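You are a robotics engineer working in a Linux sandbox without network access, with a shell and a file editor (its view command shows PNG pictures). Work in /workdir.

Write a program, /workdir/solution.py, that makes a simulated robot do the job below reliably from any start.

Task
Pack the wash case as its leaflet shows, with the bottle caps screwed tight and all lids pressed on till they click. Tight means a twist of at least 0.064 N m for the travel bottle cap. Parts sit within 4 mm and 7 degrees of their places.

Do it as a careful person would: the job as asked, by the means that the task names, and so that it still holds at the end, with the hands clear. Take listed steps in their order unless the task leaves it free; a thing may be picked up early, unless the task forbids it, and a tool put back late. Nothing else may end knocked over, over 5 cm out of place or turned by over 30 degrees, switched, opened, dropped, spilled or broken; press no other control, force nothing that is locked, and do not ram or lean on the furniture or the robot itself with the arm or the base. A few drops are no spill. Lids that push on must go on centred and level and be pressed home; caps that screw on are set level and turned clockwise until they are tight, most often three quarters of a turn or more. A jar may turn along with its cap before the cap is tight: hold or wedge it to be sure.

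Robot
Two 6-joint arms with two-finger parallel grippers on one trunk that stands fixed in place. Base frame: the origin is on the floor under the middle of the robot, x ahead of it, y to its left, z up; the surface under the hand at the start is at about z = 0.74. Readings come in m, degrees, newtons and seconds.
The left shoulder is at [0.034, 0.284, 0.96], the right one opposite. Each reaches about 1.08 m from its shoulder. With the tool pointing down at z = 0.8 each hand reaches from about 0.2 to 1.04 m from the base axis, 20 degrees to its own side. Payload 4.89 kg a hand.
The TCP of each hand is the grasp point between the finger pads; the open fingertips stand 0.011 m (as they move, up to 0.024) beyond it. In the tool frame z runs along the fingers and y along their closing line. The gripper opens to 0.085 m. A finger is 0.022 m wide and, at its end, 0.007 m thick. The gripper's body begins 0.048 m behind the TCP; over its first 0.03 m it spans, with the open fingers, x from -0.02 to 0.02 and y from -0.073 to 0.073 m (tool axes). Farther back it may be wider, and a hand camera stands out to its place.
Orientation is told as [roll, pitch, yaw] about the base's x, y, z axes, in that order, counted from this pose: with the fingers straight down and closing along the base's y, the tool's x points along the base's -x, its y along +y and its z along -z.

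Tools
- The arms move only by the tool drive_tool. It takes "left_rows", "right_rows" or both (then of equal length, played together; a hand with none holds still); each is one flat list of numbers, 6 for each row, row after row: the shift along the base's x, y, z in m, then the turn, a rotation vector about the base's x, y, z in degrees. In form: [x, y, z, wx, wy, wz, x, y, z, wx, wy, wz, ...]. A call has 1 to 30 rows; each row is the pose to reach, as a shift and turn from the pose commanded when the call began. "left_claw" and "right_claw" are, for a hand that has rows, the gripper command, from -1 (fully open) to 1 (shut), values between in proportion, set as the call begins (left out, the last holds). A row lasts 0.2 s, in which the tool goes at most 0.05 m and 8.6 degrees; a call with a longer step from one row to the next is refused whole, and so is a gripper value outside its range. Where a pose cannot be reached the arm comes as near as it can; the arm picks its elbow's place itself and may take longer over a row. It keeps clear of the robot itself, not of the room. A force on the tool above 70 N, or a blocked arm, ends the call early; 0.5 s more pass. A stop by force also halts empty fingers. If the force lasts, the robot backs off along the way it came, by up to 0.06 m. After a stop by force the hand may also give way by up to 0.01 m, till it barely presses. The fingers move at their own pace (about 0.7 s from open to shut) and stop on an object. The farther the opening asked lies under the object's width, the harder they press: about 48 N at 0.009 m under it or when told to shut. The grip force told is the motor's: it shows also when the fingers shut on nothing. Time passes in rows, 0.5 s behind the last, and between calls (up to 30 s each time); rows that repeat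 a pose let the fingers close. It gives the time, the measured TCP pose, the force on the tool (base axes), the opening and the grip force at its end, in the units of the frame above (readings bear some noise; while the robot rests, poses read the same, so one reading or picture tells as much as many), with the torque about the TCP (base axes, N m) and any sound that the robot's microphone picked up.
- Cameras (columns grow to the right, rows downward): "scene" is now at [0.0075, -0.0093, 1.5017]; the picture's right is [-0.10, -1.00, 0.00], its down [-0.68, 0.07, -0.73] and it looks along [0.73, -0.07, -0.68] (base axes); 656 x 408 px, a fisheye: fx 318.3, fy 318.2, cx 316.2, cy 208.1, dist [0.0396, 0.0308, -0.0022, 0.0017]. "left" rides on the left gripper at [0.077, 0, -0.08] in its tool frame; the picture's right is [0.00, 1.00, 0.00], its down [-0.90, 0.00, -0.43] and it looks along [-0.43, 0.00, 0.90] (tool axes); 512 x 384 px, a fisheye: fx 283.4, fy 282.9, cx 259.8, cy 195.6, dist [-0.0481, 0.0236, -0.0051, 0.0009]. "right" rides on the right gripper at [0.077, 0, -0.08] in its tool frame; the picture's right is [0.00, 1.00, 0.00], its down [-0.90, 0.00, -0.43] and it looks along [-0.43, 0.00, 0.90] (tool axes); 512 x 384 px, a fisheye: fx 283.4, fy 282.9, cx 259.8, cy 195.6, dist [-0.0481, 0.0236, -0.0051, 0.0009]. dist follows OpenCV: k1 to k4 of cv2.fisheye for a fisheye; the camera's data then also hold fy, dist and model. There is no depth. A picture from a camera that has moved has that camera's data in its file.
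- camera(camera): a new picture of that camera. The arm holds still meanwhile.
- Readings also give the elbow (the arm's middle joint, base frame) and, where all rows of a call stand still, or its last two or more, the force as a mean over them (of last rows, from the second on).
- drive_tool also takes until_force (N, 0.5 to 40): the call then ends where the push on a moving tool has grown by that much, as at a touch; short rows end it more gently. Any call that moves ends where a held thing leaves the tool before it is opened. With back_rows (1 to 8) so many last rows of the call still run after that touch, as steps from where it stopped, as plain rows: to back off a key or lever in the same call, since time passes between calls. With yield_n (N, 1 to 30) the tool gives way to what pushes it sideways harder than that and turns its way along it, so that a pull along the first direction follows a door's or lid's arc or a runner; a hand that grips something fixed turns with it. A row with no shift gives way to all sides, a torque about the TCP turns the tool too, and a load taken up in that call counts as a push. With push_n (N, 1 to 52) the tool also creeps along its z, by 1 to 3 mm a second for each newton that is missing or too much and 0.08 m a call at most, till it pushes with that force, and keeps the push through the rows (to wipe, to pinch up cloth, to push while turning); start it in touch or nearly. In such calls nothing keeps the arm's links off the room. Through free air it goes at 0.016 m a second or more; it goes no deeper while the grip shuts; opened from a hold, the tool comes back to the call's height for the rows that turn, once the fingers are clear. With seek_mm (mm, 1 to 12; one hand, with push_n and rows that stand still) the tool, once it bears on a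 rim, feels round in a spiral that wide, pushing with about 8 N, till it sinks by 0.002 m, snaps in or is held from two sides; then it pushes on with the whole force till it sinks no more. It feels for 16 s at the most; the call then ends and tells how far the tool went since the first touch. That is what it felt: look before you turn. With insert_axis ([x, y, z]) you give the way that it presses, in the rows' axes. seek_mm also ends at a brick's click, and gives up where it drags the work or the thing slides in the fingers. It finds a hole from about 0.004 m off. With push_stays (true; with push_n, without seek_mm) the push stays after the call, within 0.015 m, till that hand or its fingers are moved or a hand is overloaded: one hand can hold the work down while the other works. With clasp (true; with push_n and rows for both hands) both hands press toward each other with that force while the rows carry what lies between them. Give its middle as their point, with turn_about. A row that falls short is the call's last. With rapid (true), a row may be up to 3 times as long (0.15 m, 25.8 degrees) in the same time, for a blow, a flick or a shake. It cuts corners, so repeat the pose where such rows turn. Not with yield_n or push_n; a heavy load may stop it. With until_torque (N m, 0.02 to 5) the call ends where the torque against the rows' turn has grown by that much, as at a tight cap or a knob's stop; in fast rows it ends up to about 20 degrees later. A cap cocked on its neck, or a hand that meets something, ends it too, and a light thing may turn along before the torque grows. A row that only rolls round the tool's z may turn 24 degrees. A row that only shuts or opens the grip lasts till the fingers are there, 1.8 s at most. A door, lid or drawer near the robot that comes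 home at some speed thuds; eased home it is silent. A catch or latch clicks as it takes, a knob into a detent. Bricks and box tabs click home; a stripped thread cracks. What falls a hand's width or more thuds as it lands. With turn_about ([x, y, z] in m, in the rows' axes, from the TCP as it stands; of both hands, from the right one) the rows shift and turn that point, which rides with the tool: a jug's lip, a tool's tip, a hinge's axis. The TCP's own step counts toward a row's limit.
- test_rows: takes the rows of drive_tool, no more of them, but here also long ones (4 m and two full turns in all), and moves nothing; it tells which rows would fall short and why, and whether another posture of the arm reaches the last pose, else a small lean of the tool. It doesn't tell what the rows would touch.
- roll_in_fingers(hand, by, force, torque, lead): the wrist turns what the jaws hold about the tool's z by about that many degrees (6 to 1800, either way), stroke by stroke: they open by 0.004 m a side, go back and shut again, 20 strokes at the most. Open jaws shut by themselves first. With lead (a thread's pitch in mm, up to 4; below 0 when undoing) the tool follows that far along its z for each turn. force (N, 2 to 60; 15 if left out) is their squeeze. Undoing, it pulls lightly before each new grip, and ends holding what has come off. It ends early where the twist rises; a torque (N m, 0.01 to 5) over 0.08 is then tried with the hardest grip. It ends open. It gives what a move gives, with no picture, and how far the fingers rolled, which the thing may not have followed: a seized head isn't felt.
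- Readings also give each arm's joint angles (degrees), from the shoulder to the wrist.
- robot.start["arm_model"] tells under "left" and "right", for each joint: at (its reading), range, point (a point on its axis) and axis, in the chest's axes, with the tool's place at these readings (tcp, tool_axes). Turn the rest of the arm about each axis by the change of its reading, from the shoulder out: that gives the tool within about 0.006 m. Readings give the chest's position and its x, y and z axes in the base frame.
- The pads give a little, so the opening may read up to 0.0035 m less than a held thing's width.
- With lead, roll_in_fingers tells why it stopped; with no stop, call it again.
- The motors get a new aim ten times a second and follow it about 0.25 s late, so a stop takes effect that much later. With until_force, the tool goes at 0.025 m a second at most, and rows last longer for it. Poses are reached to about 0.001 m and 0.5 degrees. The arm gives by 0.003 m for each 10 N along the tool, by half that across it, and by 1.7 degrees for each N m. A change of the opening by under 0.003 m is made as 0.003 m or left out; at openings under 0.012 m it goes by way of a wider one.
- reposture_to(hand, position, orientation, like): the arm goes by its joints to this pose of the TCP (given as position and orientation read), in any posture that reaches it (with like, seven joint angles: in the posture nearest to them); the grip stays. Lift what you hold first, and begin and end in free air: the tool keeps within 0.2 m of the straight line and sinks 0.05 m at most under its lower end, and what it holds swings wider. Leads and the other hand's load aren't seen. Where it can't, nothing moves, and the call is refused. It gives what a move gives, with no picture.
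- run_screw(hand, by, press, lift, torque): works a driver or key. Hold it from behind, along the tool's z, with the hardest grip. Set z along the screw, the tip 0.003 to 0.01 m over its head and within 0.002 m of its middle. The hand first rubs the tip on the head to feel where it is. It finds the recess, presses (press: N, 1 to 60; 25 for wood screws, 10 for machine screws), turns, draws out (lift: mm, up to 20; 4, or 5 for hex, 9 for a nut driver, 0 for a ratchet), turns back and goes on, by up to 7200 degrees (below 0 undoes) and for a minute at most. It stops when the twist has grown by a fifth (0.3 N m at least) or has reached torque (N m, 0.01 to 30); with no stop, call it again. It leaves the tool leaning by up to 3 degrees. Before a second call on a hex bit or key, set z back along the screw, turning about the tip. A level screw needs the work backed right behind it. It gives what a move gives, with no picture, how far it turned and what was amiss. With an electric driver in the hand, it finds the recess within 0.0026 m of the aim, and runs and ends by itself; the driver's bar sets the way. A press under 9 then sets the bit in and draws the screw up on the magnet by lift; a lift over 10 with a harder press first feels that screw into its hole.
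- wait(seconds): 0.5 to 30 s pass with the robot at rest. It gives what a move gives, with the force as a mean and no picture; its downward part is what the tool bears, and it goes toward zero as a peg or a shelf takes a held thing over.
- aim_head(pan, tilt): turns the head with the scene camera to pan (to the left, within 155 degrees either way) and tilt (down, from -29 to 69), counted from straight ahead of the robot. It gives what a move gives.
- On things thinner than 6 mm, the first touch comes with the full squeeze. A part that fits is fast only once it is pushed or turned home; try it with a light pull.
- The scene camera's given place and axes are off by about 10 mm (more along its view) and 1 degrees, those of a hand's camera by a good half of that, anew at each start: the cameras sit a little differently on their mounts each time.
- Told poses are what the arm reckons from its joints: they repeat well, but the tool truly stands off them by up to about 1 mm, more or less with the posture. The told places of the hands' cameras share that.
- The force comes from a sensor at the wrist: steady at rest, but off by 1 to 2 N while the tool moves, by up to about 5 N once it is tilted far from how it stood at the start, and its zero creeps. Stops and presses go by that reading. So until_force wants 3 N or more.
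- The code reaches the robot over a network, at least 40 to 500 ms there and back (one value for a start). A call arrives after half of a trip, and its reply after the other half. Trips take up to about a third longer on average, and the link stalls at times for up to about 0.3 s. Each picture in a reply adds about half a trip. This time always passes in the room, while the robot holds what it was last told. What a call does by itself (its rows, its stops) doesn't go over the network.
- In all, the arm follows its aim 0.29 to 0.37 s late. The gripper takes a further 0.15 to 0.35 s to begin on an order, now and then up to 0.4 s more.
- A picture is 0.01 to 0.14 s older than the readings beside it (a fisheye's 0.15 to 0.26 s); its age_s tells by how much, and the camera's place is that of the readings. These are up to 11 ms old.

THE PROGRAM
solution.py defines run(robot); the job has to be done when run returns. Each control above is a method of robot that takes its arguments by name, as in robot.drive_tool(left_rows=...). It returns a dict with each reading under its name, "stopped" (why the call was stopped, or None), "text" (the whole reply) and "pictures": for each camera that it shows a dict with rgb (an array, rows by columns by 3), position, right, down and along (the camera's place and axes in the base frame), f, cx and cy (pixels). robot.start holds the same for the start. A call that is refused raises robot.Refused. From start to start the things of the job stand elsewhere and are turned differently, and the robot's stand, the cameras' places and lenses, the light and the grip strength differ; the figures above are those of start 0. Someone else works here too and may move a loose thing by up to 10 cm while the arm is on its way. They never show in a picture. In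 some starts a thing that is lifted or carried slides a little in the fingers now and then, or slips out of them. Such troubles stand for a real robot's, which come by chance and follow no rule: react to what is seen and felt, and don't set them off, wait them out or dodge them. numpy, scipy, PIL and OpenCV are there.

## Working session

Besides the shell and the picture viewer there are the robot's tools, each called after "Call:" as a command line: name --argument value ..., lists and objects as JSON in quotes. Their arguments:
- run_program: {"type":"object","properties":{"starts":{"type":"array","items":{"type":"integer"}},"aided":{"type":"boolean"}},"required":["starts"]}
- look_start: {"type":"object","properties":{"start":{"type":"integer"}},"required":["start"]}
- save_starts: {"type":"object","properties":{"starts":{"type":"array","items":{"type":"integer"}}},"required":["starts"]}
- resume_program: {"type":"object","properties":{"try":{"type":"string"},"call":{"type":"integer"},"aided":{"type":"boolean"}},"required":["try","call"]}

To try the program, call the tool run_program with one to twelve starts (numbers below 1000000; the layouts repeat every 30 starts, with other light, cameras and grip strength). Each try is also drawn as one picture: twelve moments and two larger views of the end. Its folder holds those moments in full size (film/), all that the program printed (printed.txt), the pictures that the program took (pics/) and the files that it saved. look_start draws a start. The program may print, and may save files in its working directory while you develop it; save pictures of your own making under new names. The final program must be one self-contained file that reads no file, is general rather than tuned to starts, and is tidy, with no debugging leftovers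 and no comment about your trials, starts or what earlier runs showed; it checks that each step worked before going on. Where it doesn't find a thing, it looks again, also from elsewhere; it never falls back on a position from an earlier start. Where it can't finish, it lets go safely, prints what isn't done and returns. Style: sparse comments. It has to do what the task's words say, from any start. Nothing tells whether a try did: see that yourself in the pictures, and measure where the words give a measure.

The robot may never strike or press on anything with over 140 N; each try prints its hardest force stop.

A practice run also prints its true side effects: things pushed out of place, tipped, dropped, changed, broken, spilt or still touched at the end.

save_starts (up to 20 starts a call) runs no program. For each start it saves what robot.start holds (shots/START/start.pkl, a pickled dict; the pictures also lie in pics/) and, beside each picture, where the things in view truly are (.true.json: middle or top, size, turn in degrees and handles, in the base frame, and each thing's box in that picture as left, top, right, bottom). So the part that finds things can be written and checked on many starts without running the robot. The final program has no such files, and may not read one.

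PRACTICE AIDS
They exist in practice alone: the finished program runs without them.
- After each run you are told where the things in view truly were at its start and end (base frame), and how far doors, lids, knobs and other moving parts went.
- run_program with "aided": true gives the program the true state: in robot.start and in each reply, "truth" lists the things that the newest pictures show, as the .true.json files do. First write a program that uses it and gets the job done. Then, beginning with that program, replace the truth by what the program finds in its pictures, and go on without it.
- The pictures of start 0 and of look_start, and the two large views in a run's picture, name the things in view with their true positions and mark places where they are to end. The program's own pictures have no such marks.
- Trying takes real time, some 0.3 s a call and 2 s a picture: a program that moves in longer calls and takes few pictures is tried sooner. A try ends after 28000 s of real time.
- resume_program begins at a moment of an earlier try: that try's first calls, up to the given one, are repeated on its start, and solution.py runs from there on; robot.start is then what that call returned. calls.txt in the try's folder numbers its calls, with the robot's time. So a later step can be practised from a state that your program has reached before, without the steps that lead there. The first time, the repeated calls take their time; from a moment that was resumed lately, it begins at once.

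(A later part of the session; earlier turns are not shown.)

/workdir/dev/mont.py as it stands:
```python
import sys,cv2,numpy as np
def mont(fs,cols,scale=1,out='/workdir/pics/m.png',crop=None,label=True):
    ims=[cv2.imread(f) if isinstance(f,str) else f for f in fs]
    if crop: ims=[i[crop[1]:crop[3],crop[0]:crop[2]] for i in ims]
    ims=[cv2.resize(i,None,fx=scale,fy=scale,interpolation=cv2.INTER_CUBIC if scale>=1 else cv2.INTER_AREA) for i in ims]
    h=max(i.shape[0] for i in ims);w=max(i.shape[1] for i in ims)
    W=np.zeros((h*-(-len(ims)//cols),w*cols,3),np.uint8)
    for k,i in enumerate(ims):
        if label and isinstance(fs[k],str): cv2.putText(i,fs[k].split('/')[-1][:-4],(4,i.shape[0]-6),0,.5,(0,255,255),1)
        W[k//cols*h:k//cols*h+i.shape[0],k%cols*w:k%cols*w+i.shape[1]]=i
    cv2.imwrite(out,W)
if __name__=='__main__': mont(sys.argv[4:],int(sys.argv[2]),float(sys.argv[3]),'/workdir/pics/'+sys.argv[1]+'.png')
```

View /workdir/pics/m.png

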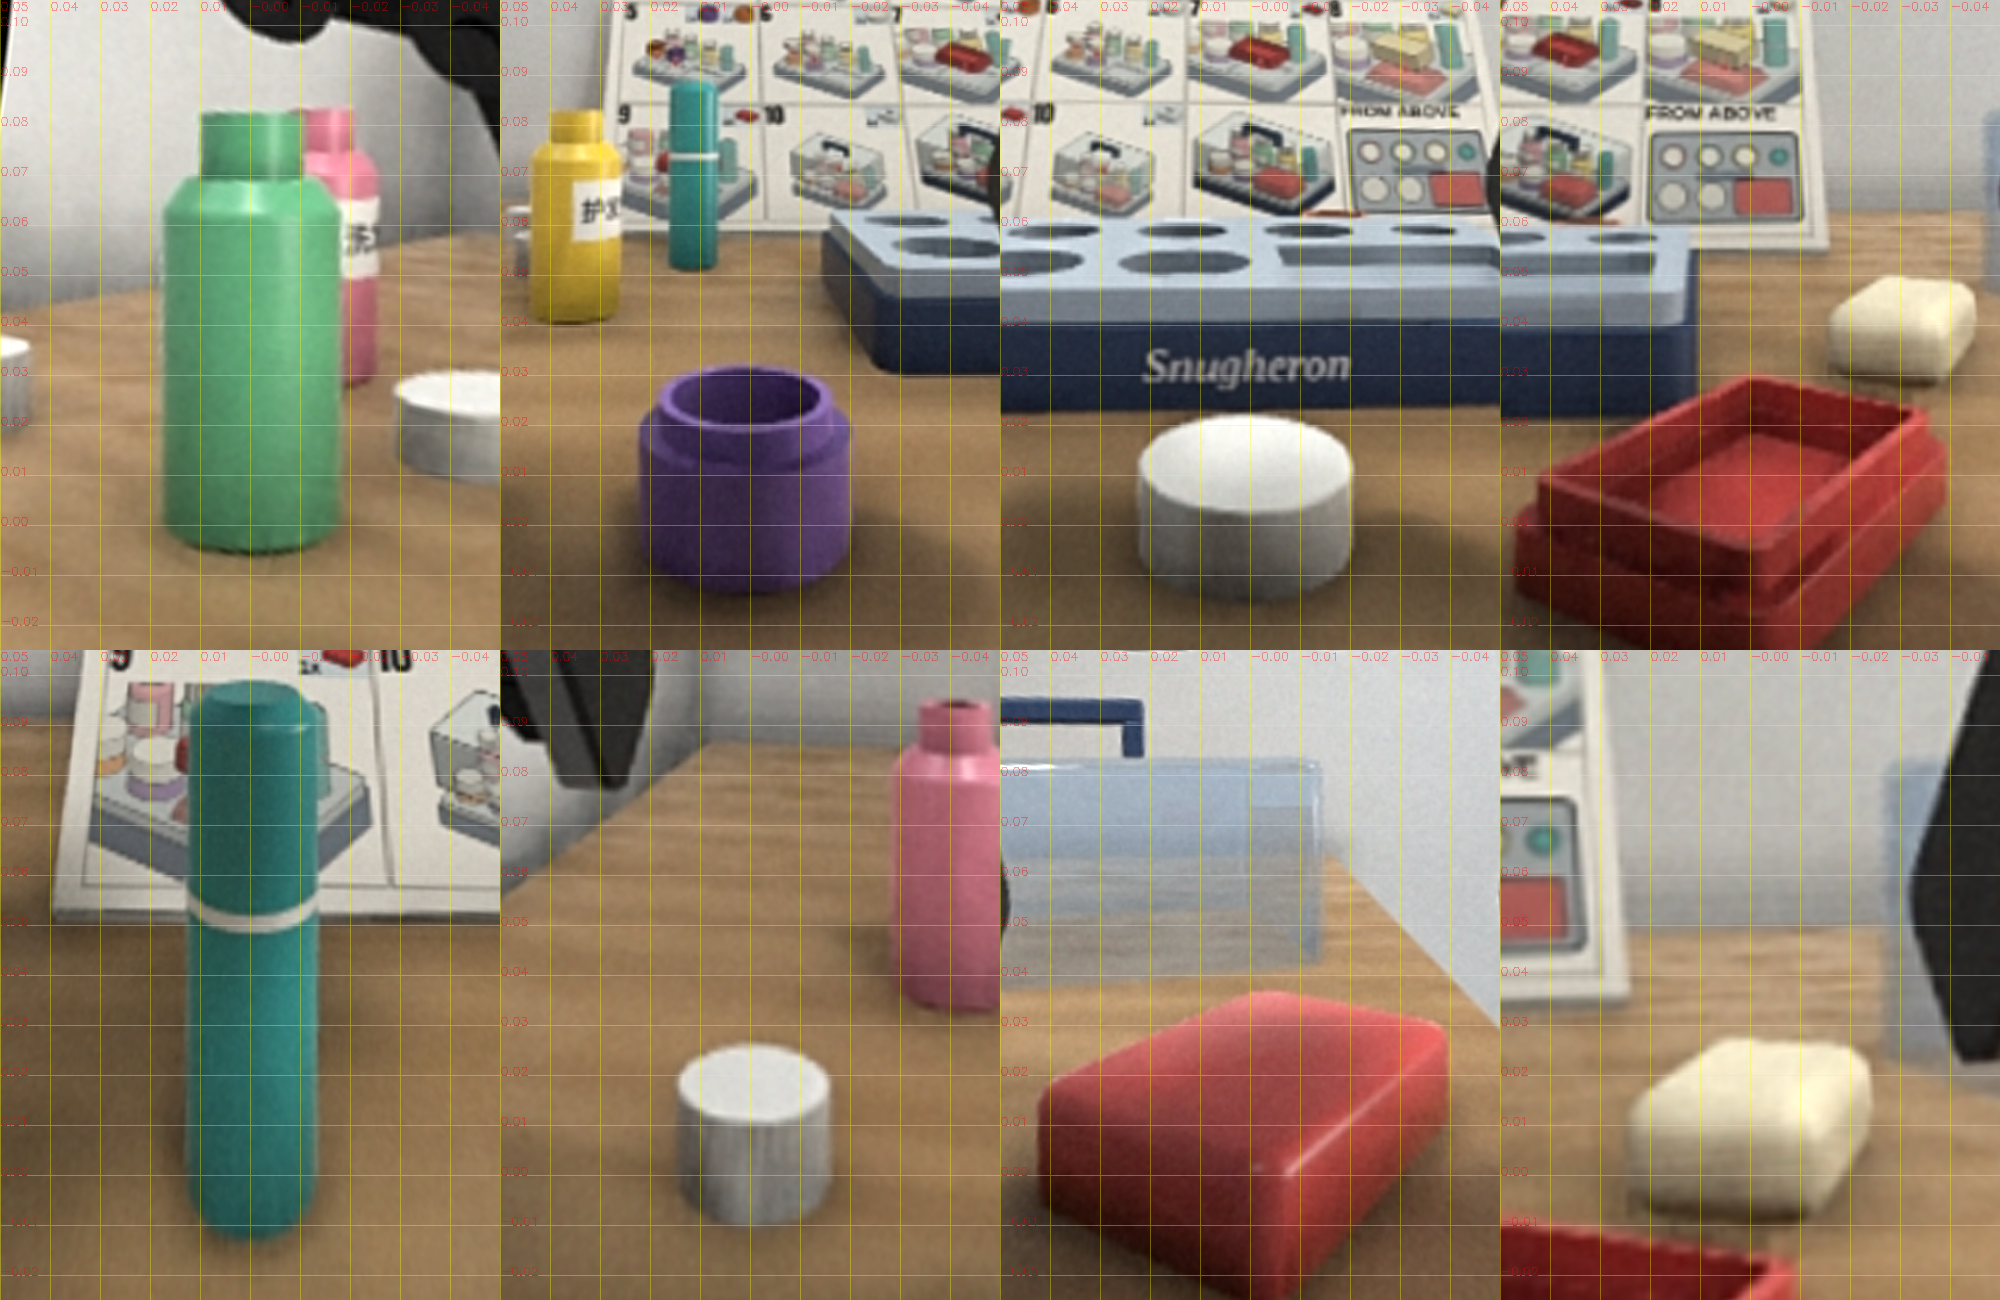

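```bash
cd /workdir/dev; cat > col0.py <<'E'
from cam import *;from mont import mont
import collections
np.set_printoptions(precision=2,suppress=True,linewidth=200)
def feat(rgb):
    l=np.log(rgb.astype('f4')+8);return np.stack([l[...,0]-l[...,1],l[...,2]-l[...,1],l.mean(-1)],-1)
D=collections.defaultdict(list);Wd=[]
for s in range(30):
    d=pickle.load(open(f'../shots/{s}/start.pkl','rb'))
    for cam in('scene','left','right'):
        c=d['pictures'][cam];T=json.load(open(f'../shots/{s}/pics/000_{cam}.true.json'))['things']
        f=feat(cv2.GaussianBlur(c['rgb'],(0,0),.7));m=(f[...,0]>.12)&(f[...,0]<.55)&(f[...,1]<-.2)&(f[...,1]>-.75)&(f[...,2]>3.6)
        if m.sum()<2000: continue
        w=np.median(f[m],0);Wd.append(np.r_[w,cam=='scene'])
        for t in T:
            if 'box' not in t: continue
            l,u,r,b=t['box']
            if (r-l)<10 or b-u<10: continue
            p=f[(3*u+b)//4:(u+3*b)//4+1,(3*l+r)//4:(l+3*r)//4+1].reshape(-1,3)-w
            D[t['name']].append(np.median(p,0))
Wd=np.array(Wd);print('wood',Wd.mean(0),Wd.std(0),Wd.min(0),Wd.max(0))
for n,v in D.items():
    v=np.array(v);print(f'{n:20s}',len(v),np.median(v,0),np.percentile(v,15,0),np.percentile(v,85,0))
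E
python3 col0.py; python3 - <<'E'
import sys;sys.path.insert(0,'/workdir/dev')
from mont import mont
mont([f'/workdir/shots/{s}/pics/000_{c}.png' for s in (1,3,5,11,13,14,19,24) for c in('left','right')],4,.95)
E
```

```text
wood [ 0.2  -0.3   4.41  0.33] [0.03 0.03 0.12 0.47] [ 0.13 -0.37  4.03  0.  ] [ 0.28 -0.22  4.68  1.  ]
wash case            90 [-0.27  0.36  0.23] [-0.28  0.35 -0.13] [-0.26  0.37  0.4 ]
shampoo bottle       87 [nan nan nan] [nan nan nan] [nan nan nan]
shower gel bottle    85 [nan nan nan] [nan nan nan] [nan nan nan]
conditioner bottle   89 [nan nan nan] [nan nan nan] [nan nan nan]
day cream pot        84 [nan nan nan] [nan nan nan] [nan nan nan]
night cream pot      87 [nan nan nan] [nan nan nan] [nan nan nan]
toothbrush tube      87 [nan nan nan] [nan nan nan] [nan nan nan]
travel soap dish     90 [nan nan nan] [nan nan nan] [nan nan nan]
guest soap           88 [nan nan nan] [nan nan nan] [nan nan nan]
travel bottle cap    201 [nan nan nan] [nan nan nan] [nan nan nan]
cream pot lid        172 [nan nan nan] [nan nan nan] [nan nan nan]
soap dish lid        88 [nan nan nan] [nan nan nan] [nan nan nan]
wash case lid        89 [nan nan nan] [nan nan nan] [nan nan nan]
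numpy/_core/fromnumeric.py:3860: RuntimeWarning: Mean of empty slice.
  return _methods._mean(a, axis=axis, dtype=dtype,
numpy/_core/_methods.py:136: RuntimeWarning: invalid value encountered in divide
  ret = um.true_divide(
```

View /workdir/pics/m.png

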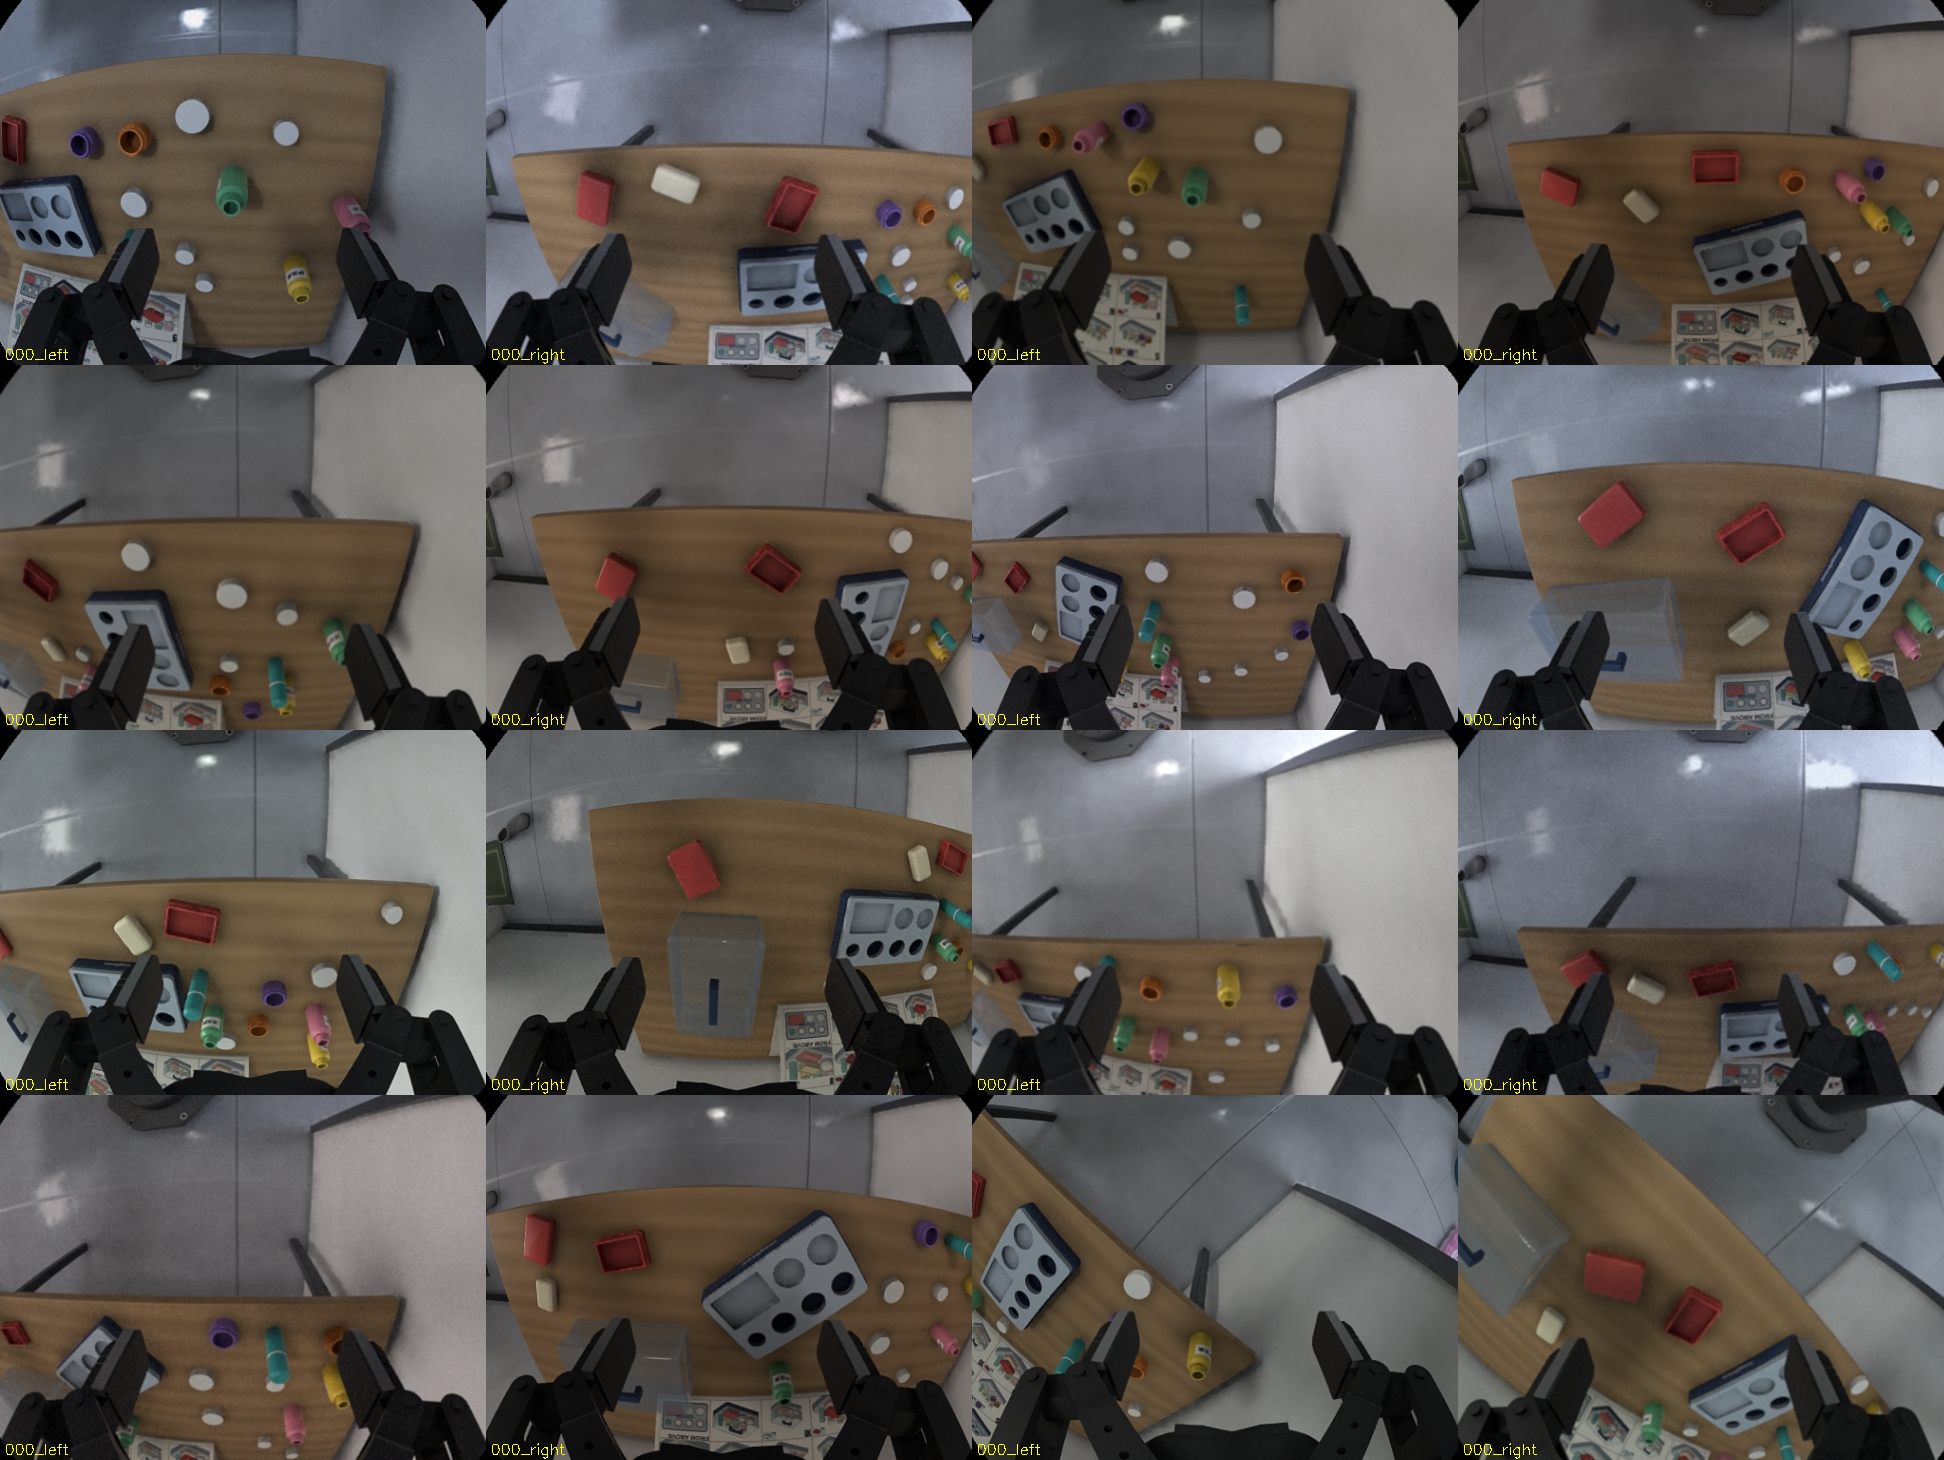

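```bash
cd /workdir; ls; ls dev runs; cat dev/lib0.py; cat dev/cam.py; cat dev/kin.py
```

```text
dev
lay.py
lay2.py
pics
runs
shots
solution.py
start0
dev:
ba.py
cam.py
col0.py
e1.py
e2.py
e3.py
e4.py
e5.py
e6.py
e7.py
e8.py
k0left.npy
kin.py
leaf.py
lib0.py
mont.py
t1.py

runs:
002_start1
004_start0
005_start0
006_start0
007_start0
008_start0
009_start0
010_start0
011_start0
import numpy as np, cv2, pickle, time, os
from scipy.spatial.transform import Rotation as Rot
R0=np.diag([-1.,1,-1])
def ori(o): return Rot.from_euler('xyz',o,degrees=True).as_matrix()@R0
def pose(yaw=0,pitch=0,roll=0): return ori([roll,pitch,yaw])
def rv(R): return Rot.from_matrix(R).as_rotvec(degrees=True)
class B:
    def __init__(s,robot):
        s.r=robot; s.last=robot.start if 'left_position' in robot.start else robot.wait(seconds=.5); s.n=0
        s.p={h:np.array(s.last[h+'_position']) for h in('left','right')}
        s.R={h:ori(s.last[h+'_orientation']) for h in('left','right')}
    def sync(s,h):
        s.p[h]=np.array(s.last[h+'_position']); s.R[h]=ori(s.last[h+'_orientation'])
    def show(s,h,tag=''):
        l=s.last
        print(tag,'t',l['time_s'],h,l[h+'_position'],l[h+'_orientation'],'F',l[h+'_contact_force'],'T',l[h+'_ft_torque'],'w',l[h+'_grip_width'],l[h+'_grasp_force'],[x[:130] for x in l['text'].split('\n') if not x.startswith(('left_','right_','chest','head','time','left joints','right joints'))])
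    def move(s,h,p=None,R=None,claw=None,v=0.04,w=8,hold=0,**kw):
        p=s.p[h] if p is None else np.array(p,float); R=s.R[h] if R is None else R
        d=p-s.p[h]; r=rv(R@s.R[h].T)
        n=max(1,int(np.ceil(max(np.linalg.norm(d)/v,np.linalg.norm(r)/w))))
        if n+hold>30:
            s.move(h,s.p[h]+d/2,Rot.from_rotvec(r/2,degrees=True).as_matrix()@s.R[h],claw,v,w,0,**kw)
            if s.last['stopped']: return s.last
            return s.move(h,p,R,claw,v,w,hold,**kw)
        rows=[np.r_[d,r]*min(1,(i+1)/n) for i in range(n+hold)]
        a={h+'_rows':[float(x) for x in np.ravel(rows)]}
        if claw is not None: a[h+'_claw']=float(claw)
        s.last=s.r.drive_tool(**a,**kw)
        s.p[h]=p; s.R[h]=R
        if s.last['stopped'] or kw: s.sync(h)
        return s.last
    def pic(s,c,name):
        r=s.r.camera(camera=c)
        pickle.dump(r,open(name+'.pkl','wb'))
        cv2.imwrite(name+'.png',r['pictures'][c]['rgb'][::-1,::-1,::-1])
        return r
    def grip(s,h,w,hold=4):
        return s.move(h,claw=float(np.clip(1-2*w/.085,-1,1)),hold=hold)
    def truth(s,*names,cam='scene',near=None):
        r=s.r.camera(camera=cam)
        for t in r['truth']:
            if any(n in t['name'] for n in names) and (near is None or np.hypot(*np.subtract(t['centre'][:2],near))<.06): print('     ',*[v for k,v in t.items() if k not in('size','box')])
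        return r['truth']
    def extra(s):
        print('   TEXT',[l for l in s.last['text'].split('\n') if not l.startswith(('left_','right_','chest','head','time'))])
def casept(x,y,c=(.7845,-.006,-90.3)):
    a=np.radians(c[2]);return np.array([c[0]+np.cos(a)*x-np.sin(a)*y,c[1]+np.sin(a)*x+np.cos(a)*y])
import numpy as np,cv2,pickle,json
def project(c,P):
    d=np.asarray(P,float)-c['position']
    x,y,z=d@c['right'],d@c['down'],d@c['along']
    r=np.hypot(x,y)+1e-12;t=np.arctan2(r,z);k=c['dist'];t2=t*t
    td=t*(1+t2*(k[0]+t2*(k[1]+t2*(k[2]+t2*k[3]))))
    return np.stack([c['cx']+c['f']*td*x/r,c['cy']+c['fy']*td*y/r],-1)
def ray(c,uv):
    uv=np.asarray(uv,float);x=(uv[...,0]-c['cx'])/c['f'];y=(uv[...,1]-c['cy'])/c['fy']
    td=np.hypot(x,y)+1e-12;t=td.copy();k=c['dist']
    for _ in range(8):
        t2=t*t;t=t-(t*(1+t2*(k[0]+t2*(k[1]+t2*(k[2]+t2*k[3]))))-td)/(1+t2*(3*k[0]+t2*(5*k[1]+t2*(7*k[2]+t2*9*k[3]))))
    s=np.sin(t)/td
    return (s*x)[...,None]*c['right']+(s*y)[...,None]*c['down']+np.cos(t)[...,None]*c['along']
def onz(c,uv,z):
    d=ray(c,uv);return c['position']+d*((z-c['position'][2])/d[...,2])[...,None]
def top(c,z,x0,x1,y0,y1,res):
    X,Y=np.meshgrid(np.arange(x1,x0,-res),np.arange(y1,y0,-res),indexing='ij')
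    uv=project(c,np.stack([X,Y,X*0+z],-1)).astype(np.float32)
    return cv2.remap(c['rgb'],uv[...,0],uv[...,1],cv2.INTER_CUBIC)
def grid(im,x1,y1,res,step=.1):
    im=im.copy()
    for x in np.arange(np.floor(x1/step)*step,x1-im.shape[0]*res,-step):
        r=int(round((x1-x)/res));cv2.line(im,(0,r),(im.shape[1],r),(255,255,0),1);cv2.putText(im,f'{x:.2f}',(0,r),0,.4,(255,0,0))
    for y in np.arange(np.floor(y1/step)*step,y1-im.shape[1]*res,-step):
        r=int(round((y1-y)/res));cv2.line(im,(r,0),(r,im.shape[0]),(255,255,0),1);cv2.putText(im,f'{y:.2f}',(r,10),0,.4,(255,0,0))
    return im
import numpy as np
from scipy.spatial.transform import Rotation as Rot
UP=np.array([0.,0,1])
def unit(v): return v/np.maximum(np.linalg.norm(v,axis=-1,keepdims=True),1e-12)
def dot(a,b): return (a*b).sum(-1)
def ik(side,p,z):
    base=np.array([.06,.42*side,.96])
    w=p-.2422*z;v=w-base
    az=np.arctan2(v[...,1],v[...,0])+side*np.arcsin(np.minimum(.134/np.hypot(v[...,0],v[...,1]),1))
    d=np.stack([np.cos(az),np.sin(az),0*az],-1);n=np.cross(UP,d)
    a5=unit(np.cross(z,n))
    u=v-.1*a5;r,h=dot(u,d),u[...,2];L=np.hypot(r,h)
    elbow=np.arccos(np.clip((L*L-.425**2-.392**2)/(2*.425*.392),-1,1))
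    q2=np.arctan2(r,h)-np.arctan2(.392*np.sin(elbow),.425+.392*np.cos(elbow))
    return dict(az=az,q2=q2,elbow=elbow,L=L,a5=a5,q4=q2+elbow+np.arctan2(a5[...,2],dot(a5,d)),q5=np.arccos(-side*dot(z,n)))
def psi(k,R):
    x,z=R[...,0],R[...,2]
    return np.arctan2(dot(np.cross(-k['a5'],x),-z),dot(-k['a5'],x))
if __name__=='__main__':
    import pickle
    np.set_printoptions(precision=1,suppress=True)
    R0=np.diag([-1.,1,-1]);ori=lambda o:Rot.from_euler('xyz',o,degrees=True).as_matrix()@R0
    T=[(1,[0.7798, 0.0297, 0.9809],[0.1, -44.9, -0.1],[23.9, 37.3, 0.0, 85.7, 165.3, 106.6, 17.4])]
    for s in (0,1,24):
        d=pickle.load(open(f'../shots/{s}/start.pkl','rb'))
        for h,side in(('left',1),('right',-1)):T.append((side,d[h+'_position'],d[h+'_orientation'],d[h+'_joint angles']))
    for side,p,o,q in T:
        R=ori(o);k=ik(side,np.array(p),R[:,2])
        print(np.degrees([-side*k['az'],k['q2'],0,k['elbow'],k['q4'],k['q5'],side*psi(k,R)]),q)
    print({s:pickle.load(open(f'../shots/{s}/start.pkl','rb'))['chest position'] for s in range(0,30,4)})
```

View /workdir/start0/pics/000_scene.png

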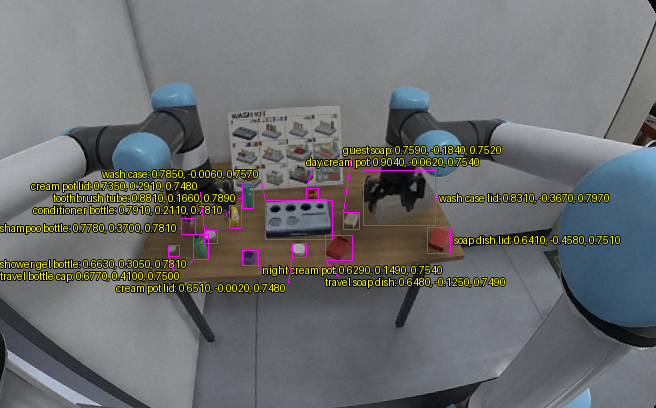

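```bash
cd /workdir; cat dev/e8.py; cat dev/ba.py; cat dev/mont.py; ls pics; cat shots/0/pics/000_scene.true.json | head -c 3000
```

```text
def Rz(a): return Rot.from_euler('z',a,degrees=True).as_matrix()
def run(robot):
    b=B(robot);h='left'
    T=lambda:b.truth('cap','conditioner','wash case',cam=h,near=(.81,-.03))
    for k in range(2):
        b.grip(h,.040);b.show(h,'open');T()
        b.sync(h);z=b.p[h][2]
        b.move(h,[.8175,-.036,z],pose(-20));b.sync(h);b.move(h,[.8175,-.036,z],pose(140),hold=2);b.show(h);T()
        b.grip(h,.022);b.show(h,'grip')
        b.move(h,hold=4,push_n=15);b.show(h,'push');T()
        for i in range(10):
            b.move(h,R=Rz(-30)@b.R[h],push_n=15,w=8);b.show(h,'turn');T()
    b.pic(h,'a0')
    b.grip(h,.040);b.show(h,'open');T()
from cam import *;from mont import mont
from scipy.spatial.transform import Rotation as Rot
from scipy.optimize import least_squares
from scipy.ndimage import map_coordinates
np.set_printoptions(precision=4,suppress=True,linewidth=200)
def corr(c,k):
    A=np.c_[c['right'],c['down'],c['along']];U,_,V=np.linalg.svd(A);A=U@V
    B=A@Rot.from_rotvec(k[3:]).as_matrix()
    return dict(c,position=c['position']+A@k[:3],right=B[:,0],down=B[:,1],along=B[:,2])
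def circ(x,y,r,n=40):
    a=np.arange(n)*2*np.pi/n;N=np.c_[np.cos(a),np.sin(a)];return N*r+[x,y],N
def rect(x,y,a,b,m=.011,n=20):
    P=[];N=[];t=np.linspace(-1,1,n)
    for s in(1,-1):
        P+=[np.c_[t*0+x+s*a,y+t*(b-m)],np.c_[x+t*(a-m),t*0+y+s*b]];N+=[np.tile([s,0],(n,1)),np.tile([0,s],(n,1))]
    return np.vstack(P),np.vstack(N)
def model(g):
    F=[circ(g[0],g[3],g[4]),circ(g[1],g[3],g[4]),circ(g[2],g[3],g[4]),circ(g[5],g[6],g[7]),circ(g[8],g[10],g[11]),circ(g[9],g[10],g[11]),rect(*g[12:16],.005)]
    P,N=rect(0,0,g[16],g[17],n=40);F.append((P,-N))
    return np.vstack([f[0] for f in F]),np.vstack([f[1] for f in F])
def world(P,q):
    c,s=np.cos(q[2]),np.sin(q[2]);return np.c_[q[0]+c*P[:,0]-s*P[:,1],q[1]+s*P[:,0]+c*P[:,1],P[:,0]*0+q[3]]
def edges(c,W,W2,L):
    u=project(c,W);n=project(c,W2)-u
    return u,n
def meas(c,P,N,q,L):
    u=project(c,world(P,q));T=np.c_[-N[:,1],N[:,0]]
    t=project(c,world(P+T*1e-4,q))-u;n=np.c_[t[:,1],-t[:,0]];n/=np.linalg.norm(n,axis=1)[:,None]
    n*=np.sign(((project(c,world(P+N*1e-4,q))-u)*n).sum(1))[:,None]
    s=np.arange(-L-2,L+2.01,.25);S=u[:,None]+n[:,None]*s[None,:,None]
    f=c['f32']
    prof=cv2.remap(f,S[...,0].astype('f4'),S[...,1].astype('f4'),cv2.INTER_CUBIC)
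    ref=prof[:,-1]
    b=prof[...,2]
    g=b[:,4:]-b[:,:-4];sg=s[2:-2]
    pk=(g[:,1:-1]>g[:,2:])&(g[:,1:-1]>=g[:,:-2])&(g[:,1:-1]>6)
    i=pk.shape[1]-1-np.argmax(pk[:,::-1],1)+1;ok=pk.any(1)&(ref[:,2]>ref[:,0]+8)&(ref[:,2]>70)
    k=np.arange(len(u));i=np.clip(i,1,g.shape[1]-2)
    off=(g[k,i-1]-g[k,i+1])/(2*(g[k,i-1]-2*g[k,i]+g[k,i+1])-1e-6)
    ok&=(prof[k,np.maximum(i-6,0)].max(1)>35)|(prof[k,np.maximum(i-6,0),2]>prof[k,np.maximum(i-6,0),0]+5)
    return u+n*(sg[i]+np.clip(off,-1,1)*.25)[:,None],n,ok
if __name__=='__main__':
  C=[pickle.load(open(f'../runs/005_start0/b{s}.pkl','rb'))['pictures']['left'] for s in range(7)]
  C+=[pickle.load(open(f'../runs/004_start0/b{s}.pkl','rb'))['pictures']['left'] for s in range(2)]
  for c in C:c['f32']=cv2.GaussianBlur(c['rgb'].astype('f4'),(0,0),.5)
  g=np.array([-.0725,-.022,.028,.031,.018,.075,.031,.013,-.072,-.019,-.030,.021,.052,-.030,.039,.0275,.101,.065])
  x=np.r_[np.zeros(6),.782,-.010,-np.pi/2+.005,.774,g]
  for L,use in [(6,[0,1,2,3]),(4,[0,1,2,3]),(6,[0,1,2,3,4,7,8]),(4,[0,1,2,3,4,7,8]),(10,range(9)),(6,range(9)),(6,range(9)),(4,range(9)),(3,range(9)),(2,range(9)),(1.5,range(9)),(1.5,range(9))]:
    P,N=model(x[10:]);M={i:meas(corr(C[i],x[:6]),P,N,x[6:10],L) for i in use}
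    def res(x):
        W=world(model(x[10:])[0],x[6:10])
        return np.concatenate([((project(corr(C[i],x[:6]),W)-m)*n).sum(1)[ok] for i,(m,n,ok) in M.items()]+[np.tile(x[:3]/.1,20),np.tile(x[3:6]/.2,20),[(x[9]-.774)/.002]]+([np.tile(x[:1]/.01,50)] if len(use)<9 else []))
    r=least_squares(res,x,loss='cauchy',f_scale=L/5,x_scale=.001);x=r.x
    print(L,len(r.fun),np.median(abs(r.fun)),x[:10])
  print(x[10:]*1000,np.degrees(x[8]))
  o=[]
  for i,(m,n,ok) in M.items():
    im=cv2.resize(C[i]['rgb'][...,::-1],None,fx=2,fy=2);u=project(corr(C[i],x[:6]),world(model(x[10:])[0],x[6:10]))
    for a,k in zip(u,ok):cv2.circle(im,tuple(np.int32(a*2+1)),1,(0,255,0) if k else (0,0,255),-1)
    o.append(im[150:750,100:950]); print(i,ok.sum(),np.median(abs(((u-m)*n).sum(1)[ok])))
  mont(o,3,.75)
  np.save('k0left.npy',x)
import sys,cv2,numpy as np
def mont(fs,cols,scale=1,out='/workdir/pics/m.png',crop=None,label=True):
    ims=[cv2.imread(f) if isinstance(f,str) else f for f in fs]
    if crop: ims=[i[crop[1]:crop[3],crop[0]:crop[2]] for i in ims]
    ims=[cv2.resize(i,None,fx=scale,fy=scale,interpolation=cv2.INTER_CUBIC if scale>=1 else cv2.INTER_AREA) for i in ims]
    h=max(i.shape[0] for i in ims);w=max(i.shape[1] for i in ims)
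    W=np.zeros((h*-(-len(ims)//cols),w*cols,3),np.uint8)
    for k,i in enumerate(ims):
        if label and isinstance(fs[k],str): cv2.putText(i,fs[k].split('/')[-1][:-4],(4,i.shape[0]-6),0,.5,(0,255,255),1)
        W[k//cols*h:k//cols*h+i.shape[0],k%cols*w:k%cols*w+i.shape[1]]=i
    cv2.imwrite(out,W)
if __name__=='__main__': mont(sys.argv[4:],int(sys.argv[2]),float(sys.argv[3]),'/workdir/pics/'+sys.argv[1]+'.png')
l.png
lay.png
m.png
m0.png
m1.png
m2.png
{"time_s": 0.0, "things": [{"name": "wash case", "centre": [0.785, -0.006, 0.757], "size": [0.218, 0.143, 0.034], "yaw": -90.0, "tilt": 0, "foot_top_z": [0.74, 0.774], "box": [265, 200, 332, 239]}, {"name": "shampoo bottle", "centre": [0.778, 0.37, 0.781], "size": [0.036, 0.036, 0.083], "yaw": 18.0, "tilt": 0, "foot_top_z": [0.74, 0.823], "box": [181, 218, 195, 234]}, {"name": "shower gel bottle", "centre": [0.663, 0.305, 0.781], "size": [0.036, 0.036, 0.083], "yaw": 177.0, "tilt": 0, "foot_top_z": [0.74, 0.823], "box": [193, 234, 208, 259]}, {"name": "conditioner bottle", "centre": [0.791, 0.211, 0.781], "size": [0.036, 0.036, 0.083], "yaw": -25.0, "tilt": 0, "foot_top_z": [0.74, 0.823], "box": [229, 205, 241, 228]}, {"name": "day cream pot", "centre": [0.904, -0.062, 0.754], "size": [0.042, 0.042, 0.028], "yaw": 149.0, "tilt": 0, "foot_top_z": [0.74, 0.768], "box": [306, 188, 318, 200]}, {"name": "night cream pot", "centre": [0.629, 0.149, 0.754], "size": [0.042, 0.042, 0.028], "yaw": 4.0, "tilt": 0, "foot_top_z": [0.74, 0.768], "box": [242, 250, 258, 265]}, {"name": "toothbrush tube", "centre": [0.881, 0.166, 0.789], "size": [0.026, 0.026, 0.098], "yaw": 10.0, "tilt": 0, "foot_top_z": [0.74, 0.838], "box": [242, 183, 253, 208]}, {"name": "travel soap dish", "centre": [0.648, -0.125, 0.749], "size": [0.08, 0.056, 0.019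], "yaw": -36.0, "tilt": 0, "foot_top_z": [0.74, 0.759], "box": [325, 235, 352, 260]}, {"name": "guest soap", "centre": [0.759, -0.184, 0.752], "size": [0.062, 0.038, 0.024], "yaw": -28.0, "tilt": 0, "foot_top_z": [0.74, 0.764], "box": [343, 212, 359, 229]}, {"name": "travel bottle cap", "centre": [0.87, 0.24, 0.75], "size": [0.03, 0.03, 0.02], "yaw": 54.0, "tilt": 0, "foot_top_z": [0.74, 0.76]}, {"name": "travel bottle cap", "centre": [0.677, 0.41, 0.75], "size": [0.03, 0.03, 0.02], "yaw": -146.0, "tilt": 0, "foot_top_z": [0.74, 0.76], "box": [168, 245, 179, 256]}, {"name": "travel bottle cap", "centre": [0.966, 0.27, 0.75], "size": [0.03, 0.03, 0.02], "yaw": -97.0, "tilt": 0, "foot_top_z": [0.74, 0.76]}, {"name": "cream pot lid", "centre": [0.651, -0.002, 0.748], "size": [0.042, 0.042, 0.016], "yaw": 0.0, "tilt": 0, "foot_top_z": [0.74, 0.756], "box": [292, 243, 306, 257]}, {"name": "cream pot lid", "centre": [0.735, 0.291, 0.748], "size": [0.042, 0.042, 0.016], "yaw": -94.0, "tilt": 0, "foot_top_z": [0.74, 0.756], "box": [204, 230, 217, 243]}, {"name": "soap dish lid", "centre": [0.641, -0.458, 0.751], "size": [0.08, 0.056, 0.022], "yaw": 145.0, "tilt": 0, "foot_top_z": [0.74, 0.762], "box": [427, 227, 450, 253]}, {"name": "wash case lid", "centre": [0.831, -0.367, 0.797], "size": [0.218, 0.143, 0.114], "yaw": 104.0, "tilt": 0, "foot_top_z": [0.74, 0.854], "box": [363, 170, 435, 225]}]}
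```

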